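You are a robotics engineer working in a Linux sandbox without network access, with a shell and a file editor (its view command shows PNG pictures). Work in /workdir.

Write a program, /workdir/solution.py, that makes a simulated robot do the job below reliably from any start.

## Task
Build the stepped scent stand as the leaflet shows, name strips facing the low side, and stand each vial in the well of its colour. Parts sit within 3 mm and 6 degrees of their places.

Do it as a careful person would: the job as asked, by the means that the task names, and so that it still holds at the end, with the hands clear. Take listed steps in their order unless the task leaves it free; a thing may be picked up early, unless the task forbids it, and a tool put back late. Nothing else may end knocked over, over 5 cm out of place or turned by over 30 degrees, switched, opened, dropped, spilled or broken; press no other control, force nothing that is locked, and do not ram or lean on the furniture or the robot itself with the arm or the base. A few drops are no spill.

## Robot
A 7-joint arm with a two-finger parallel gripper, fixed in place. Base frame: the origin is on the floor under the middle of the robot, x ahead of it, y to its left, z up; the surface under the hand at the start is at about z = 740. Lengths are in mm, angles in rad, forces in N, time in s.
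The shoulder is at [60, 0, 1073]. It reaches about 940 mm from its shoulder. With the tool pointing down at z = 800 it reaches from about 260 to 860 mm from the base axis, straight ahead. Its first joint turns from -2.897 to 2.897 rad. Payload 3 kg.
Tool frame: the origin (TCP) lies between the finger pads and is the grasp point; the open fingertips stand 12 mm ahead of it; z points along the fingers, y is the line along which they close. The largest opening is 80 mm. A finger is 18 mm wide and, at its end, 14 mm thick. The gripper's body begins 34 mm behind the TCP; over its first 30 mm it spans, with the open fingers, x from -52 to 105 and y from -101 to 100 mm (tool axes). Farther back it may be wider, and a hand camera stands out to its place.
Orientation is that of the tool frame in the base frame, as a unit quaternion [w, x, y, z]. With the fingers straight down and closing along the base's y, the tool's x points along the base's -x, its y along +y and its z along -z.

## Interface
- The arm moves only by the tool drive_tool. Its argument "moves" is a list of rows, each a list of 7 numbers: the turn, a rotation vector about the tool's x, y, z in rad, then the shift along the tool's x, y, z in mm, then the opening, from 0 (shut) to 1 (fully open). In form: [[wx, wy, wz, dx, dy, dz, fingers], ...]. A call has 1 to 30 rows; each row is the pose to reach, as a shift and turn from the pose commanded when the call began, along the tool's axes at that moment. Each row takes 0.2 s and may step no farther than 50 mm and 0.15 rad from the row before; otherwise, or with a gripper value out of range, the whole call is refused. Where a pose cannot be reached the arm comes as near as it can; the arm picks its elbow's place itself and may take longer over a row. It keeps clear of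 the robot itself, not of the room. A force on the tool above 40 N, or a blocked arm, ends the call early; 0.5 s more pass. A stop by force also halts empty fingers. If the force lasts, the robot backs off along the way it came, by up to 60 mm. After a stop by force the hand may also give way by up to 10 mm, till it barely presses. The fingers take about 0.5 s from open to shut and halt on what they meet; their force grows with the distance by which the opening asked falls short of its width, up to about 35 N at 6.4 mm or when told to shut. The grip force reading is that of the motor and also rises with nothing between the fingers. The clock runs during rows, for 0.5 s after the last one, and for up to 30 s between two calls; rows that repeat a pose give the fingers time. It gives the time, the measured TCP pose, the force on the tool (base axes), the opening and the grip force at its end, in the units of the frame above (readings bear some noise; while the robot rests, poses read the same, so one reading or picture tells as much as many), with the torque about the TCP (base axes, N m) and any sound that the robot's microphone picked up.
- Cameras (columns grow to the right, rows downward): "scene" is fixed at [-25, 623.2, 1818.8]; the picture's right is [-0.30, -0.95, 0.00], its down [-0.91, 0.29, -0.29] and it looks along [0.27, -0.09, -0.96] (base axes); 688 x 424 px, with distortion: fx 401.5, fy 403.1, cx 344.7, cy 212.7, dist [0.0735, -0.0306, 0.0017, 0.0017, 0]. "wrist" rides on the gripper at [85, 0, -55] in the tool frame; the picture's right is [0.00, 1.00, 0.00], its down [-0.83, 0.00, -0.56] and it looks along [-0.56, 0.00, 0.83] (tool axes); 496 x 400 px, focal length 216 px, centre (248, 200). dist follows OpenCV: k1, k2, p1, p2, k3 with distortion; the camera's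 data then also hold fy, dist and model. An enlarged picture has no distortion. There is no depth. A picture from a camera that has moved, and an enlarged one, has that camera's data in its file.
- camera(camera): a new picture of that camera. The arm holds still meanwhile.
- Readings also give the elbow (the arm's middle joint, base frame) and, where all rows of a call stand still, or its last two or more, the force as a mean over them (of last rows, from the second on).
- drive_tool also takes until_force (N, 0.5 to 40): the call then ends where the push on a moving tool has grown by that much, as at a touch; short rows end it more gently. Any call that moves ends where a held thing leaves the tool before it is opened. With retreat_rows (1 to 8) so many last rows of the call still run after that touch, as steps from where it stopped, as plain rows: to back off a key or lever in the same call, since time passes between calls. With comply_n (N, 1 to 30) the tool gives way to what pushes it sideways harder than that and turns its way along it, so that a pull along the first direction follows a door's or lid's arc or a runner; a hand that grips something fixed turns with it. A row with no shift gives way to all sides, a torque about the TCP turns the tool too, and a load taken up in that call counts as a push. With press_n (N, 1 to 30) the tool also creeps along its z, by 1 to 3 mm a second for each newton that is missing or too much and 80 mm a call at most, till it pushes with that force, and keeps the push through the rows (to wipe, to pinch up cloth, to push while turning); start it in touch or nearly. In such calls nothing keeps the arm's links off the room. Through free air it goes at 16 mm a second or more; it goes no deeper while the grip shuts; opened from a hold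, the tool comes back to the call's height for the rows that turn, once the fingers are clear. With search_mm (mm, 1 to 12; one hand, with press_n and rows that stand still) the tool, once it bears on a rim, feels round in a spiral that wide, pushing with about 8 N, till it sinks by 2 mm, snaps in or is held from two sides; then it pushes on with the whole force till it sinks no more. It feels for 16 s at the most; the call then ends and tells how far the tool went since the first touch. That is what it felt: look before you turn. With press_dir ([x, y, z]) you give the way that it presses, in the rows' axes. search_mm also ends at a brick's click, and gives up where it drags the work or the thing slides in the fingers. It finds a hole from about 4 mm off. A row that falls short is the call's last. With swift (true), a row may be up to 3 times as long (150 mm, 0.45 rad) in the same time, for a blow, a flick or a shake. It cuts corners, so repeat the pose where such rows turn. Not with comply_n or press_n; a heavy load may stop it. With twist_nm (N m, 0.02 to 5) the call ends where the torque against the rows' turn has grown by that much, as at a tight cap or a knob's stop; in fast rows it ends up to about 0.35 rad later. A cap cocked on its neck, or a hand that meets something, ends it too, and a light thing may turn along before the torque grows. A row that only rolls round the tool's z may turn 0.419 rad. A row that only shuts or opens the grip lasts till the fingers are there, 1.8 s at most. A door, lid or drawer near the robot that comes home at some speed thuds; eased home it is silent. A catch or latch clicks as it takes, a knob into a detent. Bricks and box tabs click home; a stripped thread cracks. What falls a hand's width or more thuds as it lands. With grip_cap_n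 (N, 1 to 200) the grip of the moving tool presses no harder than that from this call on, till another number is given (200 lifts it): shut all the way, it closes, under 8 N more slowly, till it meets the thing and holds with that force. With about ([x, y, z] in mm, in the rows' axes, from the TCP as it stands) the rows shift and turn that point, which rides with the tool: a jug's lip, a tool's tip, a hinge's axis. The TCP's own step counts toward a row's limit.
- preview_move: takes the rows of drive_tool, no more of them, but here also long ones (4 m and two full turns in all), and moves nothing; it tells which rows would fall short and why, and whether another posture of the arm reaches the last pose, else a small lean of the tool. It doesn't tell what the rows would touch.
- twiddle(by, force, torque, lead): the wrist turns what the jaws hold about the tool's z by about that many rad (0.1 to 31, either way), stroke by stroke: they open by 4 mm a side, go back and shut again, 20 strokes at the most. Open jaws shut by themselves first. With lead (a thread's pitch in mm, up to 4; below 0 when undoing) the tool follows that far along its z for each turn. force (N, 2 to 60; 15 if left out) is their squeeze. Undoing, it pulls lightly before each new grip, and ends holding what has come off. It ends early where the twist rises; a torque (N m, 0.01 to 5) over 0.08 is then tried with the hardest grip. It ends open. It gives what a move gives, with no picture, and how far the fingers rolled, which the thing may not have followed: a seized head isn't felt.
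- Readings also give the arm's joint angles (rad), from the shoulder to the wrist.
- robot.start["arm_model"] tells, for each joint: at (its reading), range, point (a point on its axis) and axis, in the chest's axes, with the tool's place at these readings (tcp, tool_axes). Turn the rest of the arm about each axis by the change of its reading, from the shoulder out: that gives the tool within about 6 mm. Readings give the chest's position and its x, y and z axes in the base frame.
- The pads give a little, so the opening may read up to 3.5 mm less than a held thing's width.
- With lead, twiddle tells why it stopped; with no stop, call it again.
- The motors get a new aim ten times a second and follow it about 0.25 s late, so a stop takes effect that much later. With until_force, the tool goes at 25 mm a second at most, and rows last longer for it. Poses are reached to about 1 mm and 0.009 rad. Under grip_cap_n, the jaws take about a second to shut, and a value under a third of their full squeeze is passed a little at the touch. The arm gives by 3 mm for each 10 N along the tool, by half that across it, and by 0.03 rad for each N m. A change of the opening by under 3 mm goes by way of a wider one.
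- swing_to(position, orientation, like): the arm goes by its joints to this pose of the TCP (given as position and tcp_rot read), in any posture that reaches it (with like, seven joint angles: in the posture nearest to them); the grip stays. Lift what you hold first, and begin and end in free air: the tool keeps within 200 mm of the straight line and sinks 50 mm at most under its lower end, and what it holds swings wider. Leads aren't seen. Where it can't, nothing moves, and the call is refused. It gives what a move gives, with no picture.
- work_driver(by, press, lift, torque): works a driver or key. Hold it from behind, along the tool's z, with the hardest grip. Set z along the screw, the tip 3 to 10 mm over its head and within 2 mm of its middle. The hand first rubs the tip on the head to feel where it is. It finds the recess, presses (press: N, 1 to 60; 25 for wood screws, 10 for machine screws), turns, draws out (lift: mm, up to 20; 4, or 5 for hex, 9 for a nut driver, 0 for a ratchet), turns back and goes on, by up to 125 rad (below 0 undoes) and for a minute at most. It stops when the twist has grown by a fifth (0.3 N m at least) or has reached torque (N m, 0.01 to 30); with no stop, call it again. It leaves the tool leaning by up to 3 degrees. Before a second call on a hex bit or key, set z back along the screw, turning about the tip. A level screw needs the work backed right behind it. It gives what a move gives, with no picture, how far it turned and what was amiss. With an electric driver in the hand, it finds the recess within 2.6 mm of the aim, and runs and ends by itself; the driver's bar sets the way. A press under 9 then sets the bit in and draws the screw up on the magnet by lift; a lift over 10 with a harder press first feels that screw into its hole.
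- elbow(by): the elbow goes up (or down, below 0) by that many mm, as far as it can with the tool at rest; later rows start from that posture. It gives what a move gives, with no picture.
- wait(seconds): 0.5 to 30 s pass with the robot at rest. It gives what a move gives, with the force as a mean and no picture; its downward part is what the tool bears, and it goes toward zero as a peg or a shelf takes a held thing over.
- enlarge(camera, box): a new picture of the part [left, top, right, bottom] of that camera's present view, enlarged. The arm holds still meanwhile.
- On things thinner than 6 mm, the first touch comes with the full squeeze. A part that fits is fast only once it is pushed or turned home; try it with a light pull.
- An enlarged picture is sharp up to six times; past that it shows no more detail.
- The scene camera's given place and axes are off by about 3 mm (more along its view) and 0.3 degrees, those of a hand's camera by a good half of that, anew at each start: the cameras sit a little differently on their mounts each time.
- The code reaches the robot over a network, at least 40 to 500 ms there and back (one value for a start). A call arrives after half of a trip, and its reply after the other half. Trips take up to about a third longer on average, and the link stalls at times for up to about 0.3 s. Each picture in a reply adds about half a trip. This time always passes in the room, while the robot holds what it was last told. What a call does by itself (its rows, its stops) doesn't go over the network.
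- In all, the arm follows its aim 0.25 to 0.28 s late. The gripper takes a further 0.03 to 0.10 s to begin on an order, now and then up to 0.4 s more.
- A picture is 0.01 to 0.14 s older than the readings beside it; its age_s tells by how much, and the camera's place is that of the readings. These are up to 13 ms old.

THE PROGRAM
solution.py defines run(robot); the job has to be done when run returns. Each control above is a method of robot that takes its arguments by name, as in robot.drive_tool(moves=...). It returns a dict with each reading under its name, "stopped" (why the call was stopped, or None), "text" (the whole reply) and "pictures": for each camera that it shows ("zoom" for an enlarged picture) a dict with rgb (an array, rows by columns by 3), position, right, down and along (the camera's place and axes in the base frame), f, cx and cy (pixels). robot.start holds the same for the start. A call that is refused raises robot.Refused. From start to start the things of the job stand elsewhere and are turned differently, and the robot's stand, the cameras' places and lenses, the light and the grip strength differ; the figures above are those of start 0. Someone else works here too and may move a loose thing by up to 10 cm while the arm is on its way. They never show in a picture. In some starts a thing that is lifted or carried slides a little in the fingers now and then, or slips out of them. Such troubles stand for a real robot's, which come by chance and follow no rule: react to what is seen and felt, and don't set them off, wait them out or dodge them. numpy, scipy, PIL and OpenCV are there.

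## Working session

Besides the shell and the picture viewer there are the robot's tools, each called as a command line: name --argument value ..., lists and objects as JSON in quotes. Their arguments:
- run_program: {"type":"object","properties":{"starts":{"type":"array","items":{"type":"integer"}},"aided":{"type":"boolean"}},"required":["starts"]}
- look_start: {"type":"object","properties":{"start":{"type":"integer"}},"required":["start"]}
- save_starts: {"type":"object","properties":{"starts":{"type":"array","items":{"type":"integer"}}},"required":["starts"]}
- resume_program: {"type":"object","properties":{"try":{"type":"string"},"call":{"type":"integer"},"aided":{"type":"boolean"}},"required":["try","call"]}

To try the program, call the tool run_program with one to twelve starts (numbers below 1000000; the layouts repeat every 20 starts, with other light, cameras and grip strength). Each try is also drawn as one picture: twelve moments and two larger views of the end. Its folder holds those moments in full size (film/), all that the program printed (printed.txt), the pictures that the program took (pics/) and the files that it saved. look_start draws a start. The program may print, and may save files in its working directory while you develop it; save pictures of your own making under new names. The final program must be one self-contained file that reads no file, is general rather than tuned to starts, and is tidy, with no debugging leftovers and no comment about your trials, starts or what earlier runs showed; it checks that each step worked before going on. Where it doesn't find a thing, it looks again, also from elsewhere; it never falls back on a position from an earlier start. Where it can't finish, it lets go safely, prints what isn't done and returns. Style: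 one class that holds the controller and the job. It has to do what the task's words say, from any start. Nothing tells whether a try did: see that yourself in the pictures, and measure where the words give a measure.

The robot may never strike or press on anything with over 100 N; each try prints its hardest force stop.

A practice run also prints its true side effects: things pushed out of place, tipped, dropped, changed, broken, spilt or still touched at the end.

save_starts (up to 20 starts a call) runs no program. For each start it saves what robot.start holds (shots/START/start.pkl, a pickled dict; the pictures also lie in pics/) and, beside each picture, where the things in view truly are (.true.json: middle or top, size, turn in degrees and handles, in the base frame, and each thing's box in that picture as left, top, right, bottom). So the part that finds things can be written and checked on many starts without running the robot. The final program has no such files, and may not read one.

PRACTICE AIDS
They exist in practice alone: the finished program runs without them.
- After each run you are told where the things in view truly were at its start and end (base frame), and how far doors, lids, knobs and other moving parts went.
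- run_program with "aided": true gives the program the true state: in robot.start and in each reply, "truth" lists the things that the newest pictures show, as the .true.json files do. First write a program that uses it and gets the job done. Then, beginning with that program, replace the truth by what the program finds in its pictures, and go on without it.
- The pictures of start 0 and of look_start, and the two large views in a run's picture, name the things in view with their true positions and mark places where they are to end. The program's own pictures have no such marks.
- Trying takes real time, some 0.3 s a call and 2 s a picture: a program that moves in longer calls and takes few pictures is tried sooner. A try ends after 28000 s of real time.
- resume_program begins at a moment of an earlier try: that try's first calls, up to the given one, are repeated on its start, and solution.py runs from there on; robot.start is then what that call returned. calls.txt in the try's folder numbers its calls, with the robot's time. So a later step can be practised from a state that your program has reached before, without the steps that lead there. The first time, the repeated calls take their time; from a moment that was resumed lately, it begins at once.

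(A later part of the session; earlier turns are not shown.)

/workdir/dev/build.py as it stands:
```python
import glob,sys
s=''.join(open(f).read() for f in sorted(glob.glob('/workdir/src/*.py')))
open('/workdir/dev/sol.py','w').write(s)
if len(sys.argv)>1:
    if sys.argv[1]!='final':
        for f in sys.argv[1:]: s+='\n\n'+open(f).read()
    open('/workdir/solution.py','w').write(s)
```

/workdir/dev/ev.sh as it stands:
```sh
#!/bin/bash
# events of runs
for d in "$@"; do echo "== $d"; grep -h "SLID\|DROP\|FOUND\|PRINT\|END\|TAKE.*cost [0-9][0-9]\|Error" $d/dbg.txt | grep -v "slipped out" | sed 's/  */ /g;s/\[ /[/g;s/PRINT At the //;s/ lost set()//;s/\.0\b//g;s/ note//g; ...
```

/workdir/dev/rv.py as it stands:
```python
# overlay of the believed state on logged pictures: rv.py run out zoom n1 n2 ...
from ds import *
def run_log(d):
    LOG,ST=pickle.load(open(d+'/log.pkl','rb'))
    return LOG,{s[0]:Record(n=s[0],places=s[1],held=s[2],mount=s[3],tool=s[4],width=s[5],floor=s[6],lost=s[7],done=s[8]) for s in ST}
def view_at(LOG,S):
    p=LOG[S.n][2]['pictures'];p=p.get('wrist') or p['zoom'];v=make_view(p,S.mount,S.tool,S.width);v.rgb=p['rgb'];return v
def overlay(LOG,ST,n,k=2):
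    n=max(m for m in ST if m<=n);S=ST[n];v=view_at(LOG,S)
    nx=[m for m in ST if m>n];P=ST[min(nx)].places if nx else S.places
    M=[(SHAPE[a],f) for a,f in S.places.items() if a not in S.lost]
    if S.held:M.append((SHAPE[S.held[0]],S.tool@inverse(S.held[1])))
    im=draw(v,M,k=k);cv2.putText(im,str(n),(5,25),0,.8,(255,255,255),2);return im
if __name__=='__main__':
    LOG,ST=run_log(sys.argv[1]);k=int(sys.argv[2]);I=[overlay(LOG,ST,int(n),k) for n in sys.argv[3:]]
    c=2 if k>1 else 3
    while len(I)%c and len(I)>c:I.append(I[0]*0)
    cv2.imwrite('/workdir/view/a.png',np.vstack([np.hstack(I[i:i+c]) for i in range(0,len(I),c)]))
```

run_program --starts '[132,133,1010,1023,1116,1017,1040,1051]'

```text
start 132: the program ran to its end; ended at 804 s after 451 calls; force stops 0; side effects: none; picture: runs/035_start132/film.png
truly, at the start (base frame, mm): slotted base middle [402.0, 570.0, 751.0], turned 87.0 degrees; stepped cheek middle [582.0, 662.0, 799.0], turned 1.0 degrees; stepped cheek middle [646.0, 663.0, 799.0], turned 1.0 degrees; base note shelf middle [174.0, 544.0, 748.0], turned -97.0 degrees; brown scent vial middle [648.0, 421.0, 772.0], turned 85.0 degrees; red scent vial middle [654.0, 475.0, 772.0], turned -20.0 degrees; black scent vial middle [527.0, 464.0, 772.0], turned 96.0 degrees; heart note shelf middle [-4.0, 505.0, 748.0], turned 76.0 degrees; pink scent vial middle [520.0, 768.0, 772.0], turned 159.0 degrees; purple scent vial middle [384.0, 725.0, 772.0], turned 169.0 degrees; blue scent vial middle [640.0, 523.0, 772.0], turned -121.0 degrees; top note shelf middle [260.0, 565.0, 748.0], turned -94.0 degrees; yellow scent vial middle [426.0, 402.0, 772.0], turned -70.0 degrees; orange scent vial middle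 [764.0, 441.0, 772.0], turned -11.0 degrees; green scent vial middle [331.0, 420.0, 772.0], turned 17.0 degrees; matchbox middle [-150.0, 618.0, 748.0], turned 80.0 degrees
truly, at the end (base frame, mm): slotted base middle [402.0, 570.0, 751.0], turned 87.0 degrees; stepped cheek middle [397.0, 478.0, 805.0], turned -93.0 degrees; stepped cheek middle [407.0, 662.0, 805.0], turned -93.0 degrees; base note shelf middle [352.0, 573.0, 784.0], turned -93.0 degrees; brown scent vial middle [355.0, 625.0, 813.0], turned 52.0 degrees; red scent vial middle [352.0, 573.0, 813.0], turned -68.0 degrees; black scent vial middle [350.0, 521.0, 813.0], turned -28.0 degrees; heart note shelf middle [401.0, 570.0, 818.0], turned -93.0 degrees; pink scent vial middle [404.0, 623.0, 847.0], turned 124.0 degrees; purple scent vial middle [401.0, 571.0, 847.0], turned -104.0 degrees; blue scent vial middle [397.0, 519.0, 847.0], turned -5.0 degrees; top note shelf middle [451.0, 568.0, 852.0], turned -93.0 degrees; yellow scent vial middle [454.0, 620.0, 881.0], turned -103.0 degrees; orange scent vial middle [451.0, 568.0, 881.0], turned 1.0 degrees; green scent vial middle [449.0, 516.0, 881.0], turned -15.0 degrees; leaflet middle [329.0, 920.0, 873.0], turned -2.0 degrees
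The stand is built and filled.

start 133: the program ran to its end; ended at 707 s after 407 calls; force stops 0; side effects: none; picture: runs/035_start133/film.png
truly, at the start (base frame, mm): slotted base middle [655.0, 245.0, 751.0], turned -97.0 degrees; stepped cheek middle [734.0, 34.0, 799.0], turned -83.0 degrees; stepped cheek middle [742.0, -30.0, 799.0], turned -83.0 degrees; base note shelf middle [650.0, 510.0, 748.0], turned 9.0 degrees; brown scent vial middle [635.0, -95.0, 772.0], turned -118.0 degrees; red scent vial middle [614.0, 32.0, 772.0], turned -166.0 degrees; black scent vial middle [480.0, 258.0, 772.0], turned 164.0 degrees; heart note shelf middle [621.0, 603.0, 748.0], turned -2.0 degrees; pink scent vial middle [517.0, 315.0, 772.0], turned 83.0 degrees; purple scent vial middle [482.0, 117.0, 772.0], turned 155.0 degrees; blue scent vial middle [549.0, 1.0, 772.0], turned 6.0 degrees; top note shelf middle [604.0, 415.0, 748.0], turned 0.0 degrees; yellow scent vial middle [830.0, 120.0, 772.0], turned 0.0 degrees; orange scent vial middle [571.0, -84.0, 772.0], turned 46.0 degrees; green scent vial middle [495.0, 24.0, 772.0], turned 65.0 degrees; cheek rack middle [738.0, 2.0, 749.0], turned -83.0 degrees
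truly, at the end (base frame, mm): slotted base middle [655.0, 245.0, 751.0], turned -97.0 degrees; stepped cheek middle [644.0, 154.0, 805.0], turned -97.0 degrees; stepped cheek middle [666.0, 336.0, 805.0], turned -97.0 degrees; base note shelf middle [606.0, 251.0, 784.0], turned -97.0 degrees; brown scent vial middle [612.0, 302.0, 813.0], turned 85.0 degrees; red scent vial middle [606.0, 251.0, 813.0], turned 52.0 degrees; black scent vial middle [600.0, 200.0, 813.0], turned -37.0 degrees; heart note shelf middle [654.0, 245.0, 818.0], turned -97.0 degrees; pink scent vial middle [660.0, 297.0, 847.0], turned -130.0 degrees; purple scent vial middle [654.0, 246.0, 847.0], turned -47.0 degrees; blue scent vial middle [648.0, 194.0, 847.0], turned 179.0 degrees; top note shelf middle [705.0, 239.0, 852.0], turned -97.0 degrees; yellow scent vial middle [711.0, 291.0, 881.0], turned 10.0 degrees; orange scent vial middle [705.0, 240.0, 881.0], turned 82.0 degrees; green scent vial middle [699.0, 188.0, 881.0], turned 87.0 degrees; leaflet middle [951.0, 369.0, 873.0], turned -92.0 degrees
truly, parts that move: gift box right side turns from 90 (shut) to 0 (open) degrees: 0 at the start, 0 to 0 on the way, 0 at the end
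The stand is built and filled.

start 1010: the program ran to its end; ended at 599 s after 385 calls; force stops 0; side effects: none; picture: runs/035_start1010/film.png
truly, at the start (base frame, mm): slotted base middle [324.0, 427.0, 751.0], turned 120.0 degrees; stepped cheek middle [590.0, 416.0, 799.0], turned -43.0 degrees; stepped cheek middle [637.0, 372.0, 799.0], turned -43.0 degrees; base note shelf middle [212.0, 690.0, 748.0], turned 48.0 degrees; brown scent vial middle [588.0, 163.0, 772.0], turned 34.0 degrees; red scent vial middle [542.0, 617.0, 772.0], turned 144.0 degrees; black scent vial middle [423.0, 267.0, 772.0], turned 172.0 degrees; heart note shelf middle [205.0, 830.0, 748.0], turned -138.0 degrees; pink scent vial middle [462.0, 609.0, 772.0], turned -43.0 degrees; purple scent vial middle [521.0, 442.0, 772.0], turned -36.0 degrees; blue scent vial middle [553.0, 203.0, 772.0], turned 107.0 degrees; top note shelf middle [251.0, 619.0, 748.0], turned 48.0 degrees; yellow scent vial middle [711.0, 352.0, 772.0], turned -95.0 degrees; orange scent vial middle [425.0, 201.0, 772.0], turned 156.0 degrees; green scent vial middle [507.0, 332.0, 772.0], turned 115.0 degrees; cheek rack middle [613.0, 394.0, 749.0], turned -43.0 degrees
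truly, at the end (base frame, mm): slotted base middle [324.0, 427.0, 751.0], turned 120.0 degrees; stepped cheek middle [370.0, 348.0, 805.0], turned 120.0 degrees; stepped cheek middle [278.0, 507.0, 805.0], turned 120.0 degrees; base note shelf middle [367.0, 452.0, 784.0], turned 120.0 degrees; brown scent vial middle [393.0, 407.0, 813.0], turned 65.0 degrees; red scent vial middle [366.0, 452.0, 813.0], turned -51.0 degrees; black scent vial middle [340.0, 496.0, 813.0], turned -157.0 degrees; heart note shelf middle [324.0, 428.0, 818.0], turned 120.0 degrees; pink scent vial middle [350.0, 383.0, 847.0], turned -72.0 degrees; purple scent vial middle [325.0, 428.0, 847.0], turned -50.0 degrees; blue scent vial middle [298.0, 473.0, 847.0], turned 124.0 degrees; top note shelf middle [281.0, 402.0, 852.0], turned 120.0 degrees; yellow scent vial middle [308.0, 358.0, 881.0], turned -65.0 degrees; orange scent vial middle [281.0, 403.0, 881.0], turned -174.0 degrees; green scent vial middle [254.0, 448.0, 881.0], turned 145.0 degrees; cheek rack middle [613.0, 394.0, 749.0], turned -43.0 degrees
The stand is built and filled.

start 1023: the program ran to its end; ended at 964 s after 537 calls; force stops 0; side effects: none; picture: runs/035_start1023/film.png
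truly, at the start (base frame, mm): slotted base middle [494.0, 567.0, 751.0], turned -142.0 degrees; stepped cheek middle [615.0, 363.0, 799.0], turned -17.0 degrees; stepped cheek middle [676.0, 345.0, 799.0], turned -17.0 degrees; base note shelf middle [328.0, 716.0, 748.0], turned 46.0 degrees; brown scent vial middle [484.0, 308.0, 772.0], turned 101.0 degrees; red scent vial middle [377.0, 397.0, 772.0], turned 65.0 degrees; black scent vial middle [304.0, 482.0, 772.0], turned 131.0 degrees; heart note shelf middle [237.0, 841.0, 748.0], turned 7.0 degrees; pink scent vial middle [431.0, 325.0, 772.0], turned 138.0 degrees; purple scent vial middle [784.0, 440.0, 772.0], turned -21.0 degrees; blue scent vial middle [509.0, 232.0, 772.0], turned 48.0 degrees; top note shelf middle [314.0, 602.0, 748.0], turned 45.0 degrees; yellow scent vial middle [466.0, 210.0, 772.0], turned 128.0 degrees; orange scent vial middle [587.0, 156.0, 772.0], turned 88.0 degrees; green scent vial middle [695.0, 220.0, 772.0], turned 177.0 degrees; cheek rack middle [645.0, 354.0, 749.0], turned -17.0 degrees
truly, at the end (base frame, mm): slotted base middle [494.0, 567.0, 751.0], turned -142.0 degrees; stepped cheek middle [421.0, 511.0, 805.0], turned 38.0 degrees; stepped cheek middle [566.0, 624.0, 805.0], turned 38.0 degrees; base note shelf middle [524.0, 528.0, 784.0], turned 38.0 degrees; brown scent vial middle [482.0, 497.0, 813.0], turned 32.0 degrees; red scent vial middle [523.0, 529.0, 813.0], turned -19.0 degrees; black scent vial middle [564.0, 560.0, 813.0], turned -134.0 degrees; heart note shelf middle [494.0, 568.0, 818.0], turned 38.0 degrees; pink scent vial middle [453.0, 536.0, 847.0], turned 55.0 degrees; purple scent vial middle [494.0, 569.0, 847.0],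 turned 77.0 degrees; blue scent vial middle [535.0, 600.0, 847.0], turned -19.0 degrees; top note shelf middle [463.0, 608.0, 852.0], turned 38.0 degrees; yellow scent vial middle [422.0, 577.0, 881.0], turned 151.0 degrees; orange scent vial middle [463.0, 608.0, 881.0], turned 126.0 degrees; green scent vial middle [504.0, 640.0, 881.0], turned -146.0 degrees; leaflet middle [739.0, 701.0, 873.0], turned -44.0 degrees
truly, parts that move: gift box right front ear turns from 90 (shut) to 0 (open) degrees: 0 at the start, 0 to 0 on the way, 0 at the end
At the first cheek: the first cheek slipped out.
At the first cheek: the hand caught on something.
At the first cheek: the first cheek does not go in.
At the first cheek: the first cheek does not go in.
The stand is built and filled.

start 1116: the program ran to its end; ended at 706 s after 395 calls; force stops 0; side effects: none; picture: runs/035_start1116/film.png
truly, at the start (base frame, mm): slotted base middle [582.0, 394.0, 751.0], turned -47.0 degrees; stepped cheek middle [764.0, 341.0, 799.0], turned -41.0 degrees; stepped cheek middle [812.0, 299.0, 799.0], turned -41.0 degrees; base note shelf middle [345.0, 572.0, 748.0], turned 23.0 degrees; brown scent vial middle [851.0, 219.0, 772.0], turned -57.0 degrees; red scent vial middle [615.0, 137.0, 772.0], turned -6.0 degrees; black scent vial middle [664.0, 216.0, 772.0], turned -143.0 degrees; heart note shelf middle [250.0, 695.0, 748.0], turned 54.0 degrees; pink scent vial middle [717.0, 191.0, 772.0], turned -99.0 degrees; purple scent vial middle [685.0, 484.0, 772.0], turned -59.0 degrees; blue scent vial middle [443.0, 220.0, 772.0], turned -164.0 degrees; top note shelf middle [461.0, 526.0, 748.0], turned 49.0 degrees; yellow scent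 vial middle [673.0, 107.0, 772.0], turned 143.0 degrees; orange scent vial middle [741.0, 65.0, 772.0], turned 165.0 degrees; green scent vial middle [890.0, 242.0, 772.0], turned -129.0 degrees
truly, at the end (base frame, mm): slotted base middle [582.0, 394.0, 751.0], turned -47.0 degrees; stepped cheek middle [518.0, 461.0, 805.0], turned 134.0 degrees; stepped cheek middle [645.0, 327.0, 805.0], turned 133.0 degrees; base note shelf middle [617.0, 428.0, 784.0], turned 133.0 degrees; brown scent vial middle [653.0, 390.0, 813.0], turned 122.0 degrees; red scent vial middle [617.0, 428.0, 813.0], turned 37.0 degrees; black scent vial middle [581.0, 466.0, 813.0], turned -82.0 degrees; heart note shelf middle [582.0, 395.0, 818.0], turned 133.0 degrees; pink scent vial middle [617.0, 357.0, 847.0], turned -70.0 degrees; purple scent vial middle [582.0, 395.0, 847.0], turned -15.0 degrees; blue scent vial middle [547.0, 433.0, 847.0], turned -150.0 degrees; top note shelf middle [546.0, 360.0, 852.0], turned 133.0 degrees; yellow scent vial middle [582.0, 322.0, 881.0], turned 156.0 degrees; orange scent vial middle [547.0, 360.0, 881.0], turned -151.0 degrees; green scent vial middle [510.0, 397.0, 881.0], turned 65.0 degrees; cheek rack middle [788.0, 320.0, 749.0], turned -41.0 degrees
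The stand is built and filled.

start 1017: the program ran to its end; ended at 769 s after 422 calls; force stops 0; side effects: none; picture: runs/035_start1017/film.png
truly, at the start (base frame, mm): slotted base middle [549.0, 210.0, 751.0], turned 49.0 degrees; stepped cheek middle [791.0, 232.0, 799.0], turned -51.0 degrees; stepped cheek middle [831.0, 183.0, 799.0], turned -51.0 degrees; base note shelf middle [266.0, 539.0, 748.0], turned -132.0 degrees; brown scent vial middle [746.0, 30.0, 772.0], turned -157.0 degrees; red scent vial middle [810.0, 59.0, 772.0], turned 116.0 degrees; black scent vial middle [925.0, 150.0, 772.0], turned -34.0 degrees; heart note shelf middle [384.0, 402.0, 748.0], turned -17.0 degrees; pink scent vial middle [670.0, 117.0, 772.0], turned 177.0 degrees; purple scent vial middle [588.0, 416.0, 772.0], turned 82.0 degrees; blue scent vial middle [668.0, 27.0, 772.0], turned -101.0 degrees; top note shelf middle [687.0, 428.0, 748.0], turned 137.0 degrees; yellow scent vial middle [655.0, 335.0, 772.0], turned 175.0 degrees; orange scent vial middle [818.0, -5.0, 772.0], turned -84.0 degrees; green scent vial middle [898.0, 105.0, 772.0], turned -78.0 degrees
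truly, at the end (base frame, mm): slotted base middle [547.0, 210.0, 751.0], turned 49.0 degrees; stepped cheek middle [487.0, 140.0, 805.0], turned 49.0 degrees; stepped cheek middle [607.0, 280.0, 805.0], turned 49.0 degrees; base note shelf middle [585.0, 178.0, 784.0], turned 49.0 degrees; brown scent vial middle [551.0, 139.0, 813.0], turned -19.0 degrees; red scent vial middle [585.0, 178.0, 813.0], turned -105.0 degrees; black scent vial middle [620.0, 217.0, 813.0], turned 120.0 degrees; heart note shelf middle [548.0, 210.0, 818.0], turned 49.0 degrees; pink scent vial middle [514.0, 170.0, 847.0], turned 122.0 degrees; purple scent vial middle [548.0, 209.0, 847.0], turned -4.0 degrees; blue scent vial middle [582.0, 249.0, 847.0], turned -141.0 degrees; top note shelf middle [510.0, 243.0, 852.0], turned 49.0 degrees; yellow scent vial middle [476.0, 204.0, 881.0], turned 133.0 degrees; orange scent vial middle [510.0, 243.0, 881.0], turned -49.0 degrees; green scent vial middle [545.0, 282.0, 881.0], turned 135.0 degrees; cheek rack middle [811.0, 207.0, 749.0], turned -51.0 degrees
At the first cheek: the first cheek does not go in.
The stand is built and filled.

start 1040: the program ran to its end; ended at 751 s after 389 calls; force stops 0; side effects: none; picture: runs/035_start1040/film.png
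truly, at the start (base frame, mm): slotted base middle [425.0, 536.0, 751.0], turned 52.0 degrees; stepped cheek middle [571.0, 470.0, 799.0], turned -49.0 degrees; stepped cheek middle [613.0, 422.0, 799.0], turned -49.0 degrees; base note shelf middle [175.0, 742.0, 748.0], turned 59.0 degrees; brown scent vial middle [533.0, 245.0, 772.0], turned -130.0 degrees; red scent vial middle [421.0, 316.0, 772.0], turned 63.0 degrees; black scent vial middle [243.0, 492.0, 772.0], turned -18.0 degrees; heart note shelf middle [45.0, 799.0, 748.0], turned -111.0 degrees; pink scent vial middle [635.0, 349.0, 772.0], turned 64.0 degrees; purple scent vial middle [491.0, 267.0, 772.0], turned -28.0 degrees; blue scent vial middle [561.0, 280.0, 772.0], turned 102.0 degrees; top note shelf middle [309.0, 662.0, 748.0], turned 38.0 degrees; yellow scent vial middle [723.0, 375.0, 772.0], turned -34.0 degrees; orange scent vial middle [368.0, 362.0, 772.0], turned -95.0 degrees; green scent vial middle [625.0, 282.0, 772.0], turned -109.0 degrees; cheek rack middle [592.0, 446.0, 749.0], turned -49.0 degrees
truly, at the end (base frame, mm): slotted base middle [425.0, 536.0, 751.0], turned 52.0 degrees; stepped cheek middle [481.0, 610.0, 805.0], turned 52.0 degrees; stepped cheek middle [369.0, 464.0, 805.0], turned 52.0 degrees; base note shelf middle [464.0, 506.0, 784.0], turned 52.0 degrees; brown scent vial middle [432.0, 466.0, 813.0], turned -168.0 degrees; red scent vial middle [464.0, 507.0, 813.0], turned 11.0 degrees; black scent vial middle [496.0, 548.0, 813.0], turned 110.0 degrees; heart note shelf middle [426.0, 537.0, 818.0], turned 52.0 degrees; pink scent vial middle [394.0, 495.0, 847.0], turned -3.0 degrees; purple scent vial middle [426.0, 536.0, 847.0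], turned -82.0 degrees; blue scent vial middle [458.0, 577.0, 847.0], turned 49.0 degrees; top note shelf middle [386.0, 568.0, 852.0], turned 52.0 degrees; yellow scent vial middle [354.0, 527.0, 881.0], turned 4.0 degrees; orange scent vial middle [386.0, 568.0, 881.0], turned -73.0 degrees; green scent vial middle [417.0, 610.0, 881.0], turned -87.0 degrees; cheek rack middle [592.0, 446.0, 749.0], turned -49.0 degrees
truly, parts that move: gift box right front ear turns from 90 (shut) to 0 (open) degrees: 0 at the start, 0 to 0 on the way, 0 at the end
At the top note shelf: the top note shelf slipped out.
The stand is built and filled.

start 1051: the program ran to its end; ended at 690 s after 392 calls; force stops 0; side effects: none; picture: runs/035_start1051/film.png
truly, at the start (base frame, mm): slotted base middle [593.0, 394.0, 751.0], turned -67.0 degrees; stepped cheek middle [722.0, 241.0, 799.0], turned -54.0 degrees; stepped cheek middle [760.0, 189.0, 799.0], turned -54.0 degrees; base note shelf middle [391.0, 577.0, 748.0], turned 45.0 degrees; brown scent vial middle [455.0, 235.0, 772.0], turned 168.0 degrees; red scent vial middle [411.0, 287.0, 772.0], turned 114.0 degrees; black scent vial middle [720.0, 48.0, 772.0], turned -42.0 degrees; heart note shelf middle [288.0, 619.0, 748.0], turned -118.0 degrees; pink scent vial middle [845.0, 176.0, 772.0], turned -80.0 degrees; purple scent vial middle [608.0, 62.0, 772.0], turned -92.0 degrees; blue scent vial middle [513.0, 146.0, 772.0], turned 112.0 degrees; top note shelf middle [366.0, 440.0, 748.0], turned 40.0 degrees; yellow scent vial middle [441.0, 169.0, 772.0], turned -114.0 degrees; orange scent vial middle [555.0, 178.0, 772.0], turned -177.0 degrees; green scent vial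 middle [664.0, -26.0, 772.0], turned 128.0 degrees; cheek rack middle [741.0, 215.0, 749.0], turned -54.0 degrees
truly, at the end (base frame, mm): slotted base middle [593.0, 394.0, 751.0], turned -67.0 degrees; stepped cheek middle [558.0, 479.0, 805.0], turned -67.0 degrees; stepped cheek middle [629.0, 309.0, 805.0], turned -67.0 degrees; base note shelf middle [548.0, 374.0, 784.0], turned -67.0 degrees; brown scent vial middle [528.0, 422.0, 813.0], turned -4.0 degrees; red scent vial middle [548.0, 375.0, 813.0], turned -58.0 degrees; black scent vial middle [569.0, 327.0, 813.0], turned -20.0 degrees; heart note shelf middle [593.0, 393.0, 818.0], turned -67.0 degrees; pink scent vial middle [572.0, 441.0, 847.0], turned -71.0 degrees; purple scent vial middle [593.0, 393.0, 847.0], turned 110.0 degrees; blue scent vial middle [613.0, 346.0, 847.0], turned -60.0 degrees; top note shelf middle [640.0, 414.0, 852.0], turned -67.0 degrees; yellow scent vial middle [620.0, 462.0, 881.0], turned -105.0 degrees; orange scent vial middle [640.0, 415.0, 881.0], turned -154.0 degrees; green scent vial middle [660.0, 367.0, 881.0], turned 167.0 degrees; leaflet middle [712.0, 665.0, 873.0], turned -47.0 degrees
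truly, parts that move: gift box right side turns from 90 (shut) to 0 (open) degrees: 0 at the start, 0 to 0 on the way, 0 at the end; gift box right back ear turns from 90 (shut) to 0 (open) degrees: 0 at the start, 0 to 0 on the way, 0 at the end
The stand is built and filled.
```

```bash
cd /workdir; cp dev/sol.py dev/keep/run035.py; python3 dev/build.py final; dev/ev.sh runs/035_*; cat dev/seg.sh; cat dev/rv2.py
```

```text
== runs/035_start1010
385 PRINT The stand is built and filled.
385 END real 560 cpu 69
== runs/035_start1017
74 first cheek: the first cheek does not go in.
76 SLID 0.70 111 [0.8 0.2 -0.1] [0.1 3. -0.1]
330 TAKE black vial cost 10 [-1.7 0. 56.5] tilt 35 35 open 45
348 SLID 0.56 57 [-1.9 -0.3 1.3] [-0. 2.7 -0. ]
422 PRINT The stand is built and filled.
422 END real 696 cpu 89
== runs/035_start1023
67 first cheek: the hand caught on something.
74 TAKE first cheek cost 22.6 [9.2 -50. 21. ] tilt 12 0 open 66
99 TAKE first cheek cost 24.6 [9.2 50. 86. ] tilt 0 0 open 74
123 TAKE first cheek cost 39.7 [10.8 50. 87.9] tilt 40 50 open 74
140 SLID 0.61 134 [-4.4 -0.3 3.2] [-0.6 1.1 -0.1]
167 SLID 0.88 79 [-0.8 -0.2 12.2] [-0.2 -0.3 -0.1]
175 first cheek: the first cheek does not go in.
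177 SLID 0.76 95 [0.6 0. 0.1] [0.2 -4.9 0.2]
191 SLID 0.85 79 [0.3 -0.2 -1.5] [0.2 3.7 -0.1]
233 SLID 0.82 261 [0.1 -0.2 2.8] [-0. 0.1 -0. ]
537 PRINT The stand is built and filled.
537 END real 855 cpu 128
== runs/035_start1040
88 SLID 0.82 261 [0.3 0.2 5.6] [0.1 -0.1 0.1]
389 PRINT The stand is built and filled.
389 END real 671 cpu 82
== runs/035_start1051
392 PRINT The stand is built and filled.
392 END real 634 cpu 75
== runs/035_start1116
132 TAKE top shelf cost 14.8 [100. 0. 15.] tilt 0 0 open 68
395 PRINT The stand is built and filled.
395 END real 652 cpu 79
== runs/035_start132
51 TAKE pink vial cost 30.5 [-5.4 0. 58.5] tilt 50 50 open 45
102 TAKE second cheek cost 28.8 [0. -16.3 51.9] tilt 50 50 open 33
451 PRINT The stand is built and filled.
451 END real 714 cpu 87
== runs/035_start133
407 PRINT The stand is built and filled.
407 END real 650 cpu 73
#!/bin/bash
awk -v a=$2 -v b=$3 '$1>=a&&$1<=b' runs/$1/dbg.txt | grep -v "${4:- ex review\|ex search\|fit <}" | sed -E "s/ +/ /g;s/q \[[^]]*\] //;s/, 'press_dir': \[[^]]*\]//;s/[',]//g;s/ \. drive//" | cut -c1-150
from rv import *
I=[]
for a in sys.argv[2:]:
    d,n=a.split(':');LOG,ST=run_log('runs/'+d);I.append(overlay(LOG,ST,int(n),2))
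k=float(sys.argv[1]);I=[cv2.resize(i,None,fx=k/2,fy=k/2,interpolation=cv2.INTER_AREA) for i in I]
c=2 if len(I) in(2,4) else 3
while len(I)%c and len(I)>c:I.append(I[0]*0)
cv2.imwrite('/workdir/view/a.png',np.vstack([np.hstack(I[i:i+c]) for i in range(0,len(I),c)]))
```

View /workdir/runs/035_start1023/film.png

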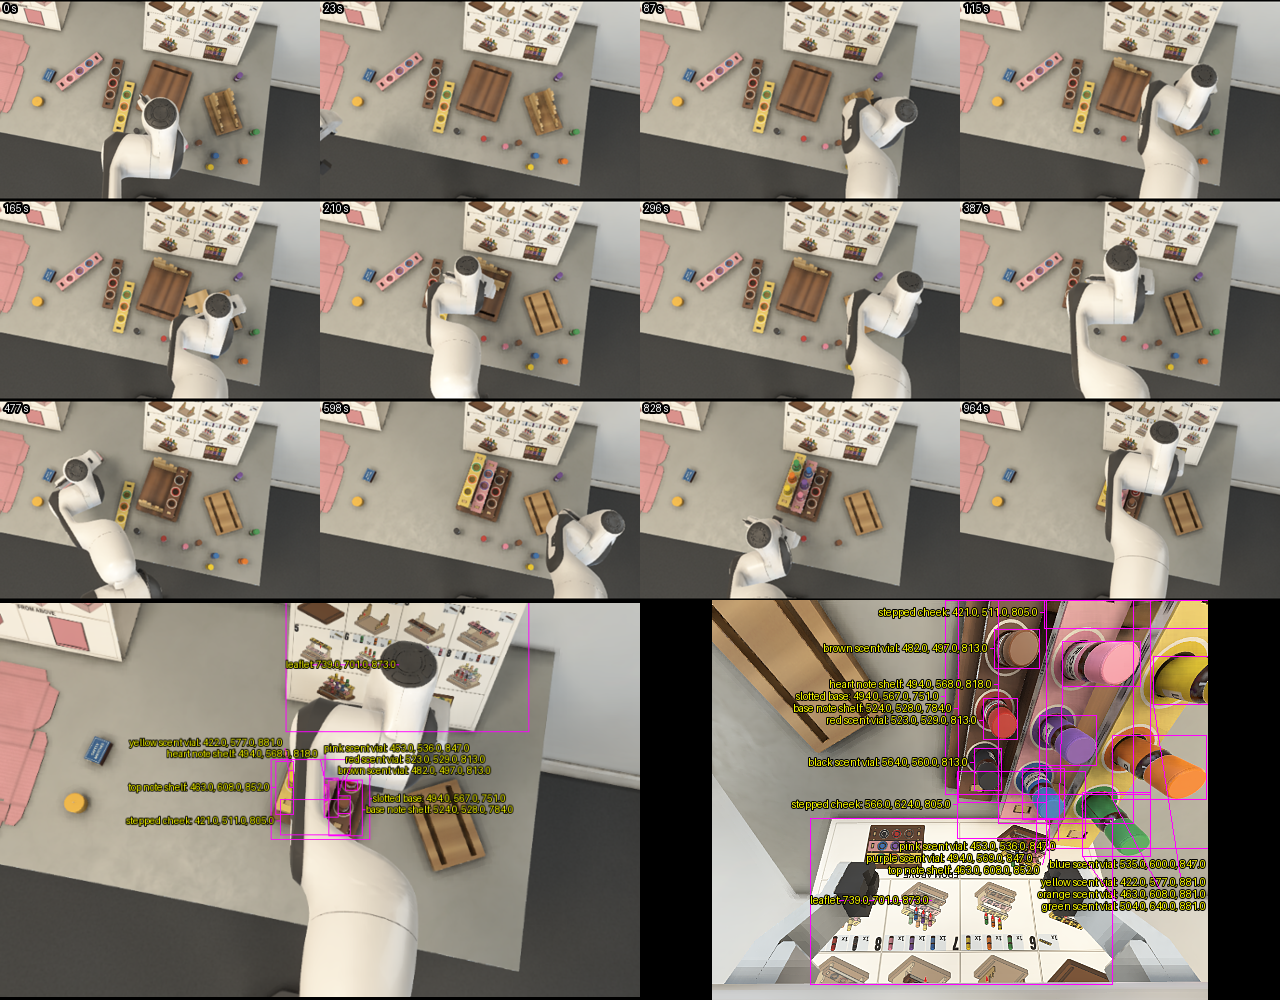

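```bash
cd /workdir && dev/seg.sh 035_start1023 58 74 " ex \|fit <"; echo; dev/seg.sh 035_start1023 160 215 " ex \|fit <" | cut -c1-130; python3 dev/rv2.py 1 035_start1023:64 035_start1023:70 035_start1023:72 035_start1023:74 035_start1023:78 035_start1023:84
```

```text
58 1 [624.4 399.2 864.9] F [0.2 0.5 0.4] w 32.5 t 118.5 
59 1 [624.9 398.7 862.4] F [0.8 -0.3 0.5] w 32.5 t 119.5 
59 settled 3 [ 0.2 0.2 -0.2] [ 0.1 -0.1 -0.4]
61 1 [624.3 397.9 857.2] F [-1.3 -0.2 0.0] w 32.5 t 120.8 
62 1 [625.0 398.9 854.8] F [0.6 0.3 0.0] w 32.5 t 121.8 
62 settled 2 [0.2 0.6 0.2] [-0.3 0. 0.2]
63 9 {until_force: 5} [624.9 398.7 830.2] F [0.6 -0.3 0.4] w 32.5 t 124.3 
63 lowered None over -0.4 [ -0.1 -0.2 -24.6] [0. 0. 0.]
65 2 [624.8 398.6 830.2] F [-0.4 0.2 1.2] w 8.7 t 126.0 
66 11 [624.8 398.1 930.8] F [-0.3 -0.1 -0.4] w 0.1 t 129.0 
66 PRINT At the first cheek: the first cheek slipped out.
67 4 [624.7 398.1 930.4] F [-0.5 -0.8 0.5] w 0.1 t 129.9 stopped in row 1: the held thing left the tool; the commanded pose is now the measured one 
67 PRINT At the first cheek: the hand caught on something.
68 4 [624.9 398.3 939.3] F [0.0 -0.2 -0.3] w 0.1 t 131.4 
69 10 [676.2 398.0 969.5] F [0.5 0.0 -0.1] w 80.0 t 134.2 
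71 7 [618.8 281.2 969.8] F [0.4 0.5 -0.1] w 80.0 t 136.7 
73 8 [541.4 407.4 969.6] F [-0.7 0.1 -0.7] w 80.0 t 139.4 
74 TAKE first cheek cost 22.6 [ 9.2 -50. 21. ] tilt 12 0 open 66

160 1 [665.7 312.7 848.7] F [0.6 -1.3 0.0] w 33.4 t 303.6 
160 settled 2 [-0.5 0.6 -0.8] [ 0.1 0.1 -0.1]
161 8 {until_force: 5} [666.1 312.3 826.7] F [-0.9 0.8 -1.9] w 33.4 t 305.9 
161 lowered None over 1.2 [ 0.4 -0.4 -22. ] [0. 0. 0.]
163 2 [665.5 312.3 826.4] F [-0.7 0.2 0.1] w 8.4 t 307.7 
164 11 [665.3 311.4 927.2] F [0.5 -0.2 -0.9] w 8.8 t 310.6 
164 PUT first cheek seat
165 22 [397.8 538.4 931.2] F [0.6 -0.9 -1.1] w 8.8 t 315.8 
166 2 [398.2 539.3 932.6] F [-0.6 0.4 0.0] w 8.8 t 316.9 
167 SLID 0.88 79 [-0.8 -0.2 12.2] [-0.2 -0.3 -0.1]
168 8 {until_force: 6} [400.7 539.1 870.4] F [-0.7 0.4 -1.0] w 8.8 t 321.6 
170 2 {until_force: 6} [400.7 537.9 864.2] F [0.9 -0.1 -0.5] w 8.8 t 323.8 
171 1 [399.8 538.5 862.1] F [-0.3 0.0 -0.8] w 8.8 t 324.7 
172 1 [400.2 536.7 858.5] F [-0.8 0.5 -0.2] w 8.8 t 325.6 
173 1 [400.7 537.3 857.9] F [-0.4 0.4 -0.5] w 8.8 t 326.5 
173 settled 4 [ 0.2 -0.4 -1. ] [-0. -0.1 0.1]
174 10 {until_force: 8 comply_n: 1.5} [399.8 539.3 853.2] F [-0.6 0.4 -0.6] w 8.8 t 328.5 stopped in row 7: the force on the tool 
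174 lowered None over 13.8 [-0.9 2. -4.7] [0.1 0.1 0. ]
175 8 {press_n: 8 comply_n: 1.5} [399.7 539.6 847.6] F [-2.2 0.1 6.1] w 8.8 t 330.8 
175 PRINT At the first cheek: the first cheek does not go in.
176 11 [398.8 539.8 934.4] F [0.2 0.5 -0.1] w 8.8 t 333.8 
177 SLID 0.76 95 [0.6 0. 0.1] [ 0.2 -4.9 0.2]
177 PUT first cheek seat
178 4 [398.8 540.7 944.2] F [-0.3 -0.5 -1.7] w 8.8 t 336.3 
179 4 [400.3 537.9 942.8] F [-0.3 -0.2 -0.6] w 8.8 t 338.0 
181 8 {until_force: 6} [400.4 540.1 869.5] F [-0.2 -0.9 -0.1] w 8.8 t 342.9 
183 2 {until_force: 6} [398.3 539.6 863.4] F [0.8 0.1 0.1] w 8.8 t 345.0 
184 1 [399.1 540.0 860.6] F [-0.5 -0.3 -1.0] w 8.8 t 346.0 
185 1 [399.3 540.0 859.1] F [-0.3 -0.1 0.0] w 8.8 t 346.9 
185 settled 3 [ 0.2 -0.2 0.8] [ 0.2 -0.1 0.1]
186 11 {until_force: 8 comply_n: 1.5} [399.6 539.8 856.3] F [-0.5 0.0 0.3] w 8.8 t 348.7 stopped in row 6: the force on the tool c
186 lowered None over 17.5 [ 0.3 -0.2 -2.8] [0. 0.1 0. ]
187 8 {press_n: 8 comply_n: 1.5} [401.0 538.8 855.0] F [0.6 -2.7 6.5] w 8.8 t 351.1 
188 3 {press_n: 8 search_mm: 3.5} [401.3 538.6 851.9] F [0.0 -3.0 7.3] w 8.8 t 368.0 
189 5 {press_n: 8 comply_n: 1.5} [400.6 538.2 851.8] F [0.3 -1.8 6.8] w 8.8 t 369.7 
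189 PRINT At the first cheek: the first cheek does not go in.
190 11 [400.8 538.7 937.9] F [-0.9 0.0 -0.1] w 8.8 t 372.6 
191 SLID 0.85 79 [ 0.3 -0.2 -1.5] [ 0.2 3.7 -0.1]
192 4 [400.1 539.3 948.1] F [-0.1 -0.4 -0.7] w 8.8 t 375.0 
193 22 [453.5 643.8 1007.8] F [0.7 -0.4 0.4] w 8.8 t 380.2 
194 1 [453.7 643.5 1009.0] F [-1.2 -0.9 0.1] w 8.8 t 381.2 
196 8 [574.6 533.1 1010.0] F [0.2 0.6 -0.2] w 8.8 t 384.3 
198 7 [443.9 517.2 1009.6] F [0.1 -0.3 -0.7] w 8.8 t 387.3 
200 PUT first cheek seat
201 22 [400.5 537.5 940.3] F [-0.3 0.1 -1.1] w 8.8 t 395.1 
203 8 {until_force: 6} [399.9 540.1 869.6] F [0.2 0.0 -0.3] w 8.8 t 399.9 
205 2 {until_force: 6} [400.0 540.1 862.1] F [0.3 -0.5 -0.6] w 8.8 t 402.0 
206 1 [399.3 539.0 859.2] F [-0.1 0.7 -0.1] w 8.8 t 403.0 
207 1 [399.3 539.4 857.1] F [-0.3 -0.2 0.0] w 8.8 t 403.9 
207 settled 3 [-0.2 -0.1 0.2] [ 0.2 0. -0.1]
208 10 {until_force: 8 comply_n: 1.5} [400.8 539.2 853.8] F [0.2 -0.5 -0.2] w 8.8 t 405.7 stopped in row 6: the force on the tool 
208 lowered None over 16.4 [ 1.5 -0.2 -3.3] [0. 0. 0.]
209 8 {press_n: 8 comply_n: 1.5} [400.8 539.2 853.7] F [-0.5 -0.3 7.3] w 8.8 t 408.1 
210 3 {press_n: 8 search_mm: 3.5} [399.8 538.1 842.9] F [-0.5 0.6 -0.6] w 8.8 t 411.8 stopped in row 3: it sank and bears again or
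211 5 {press_n: 8 comply_n: 1.5} [399.7 538.1 842.9] F [-1.7 -0.3 6.0] w 8.8 t 413.6 
213 2 [399.7 538.0 842.9] F [-0.5 -0.1 0.3] w 20.8 t 416.1 
214 9 [399.6 537.2 889.9] F [-0.1 -0.4 0.3] w 20.8 t 418.6 
215 TAKE base note shelf cost 1.6 [ 0. 0. 15.] tilt 0 0 open 58
```

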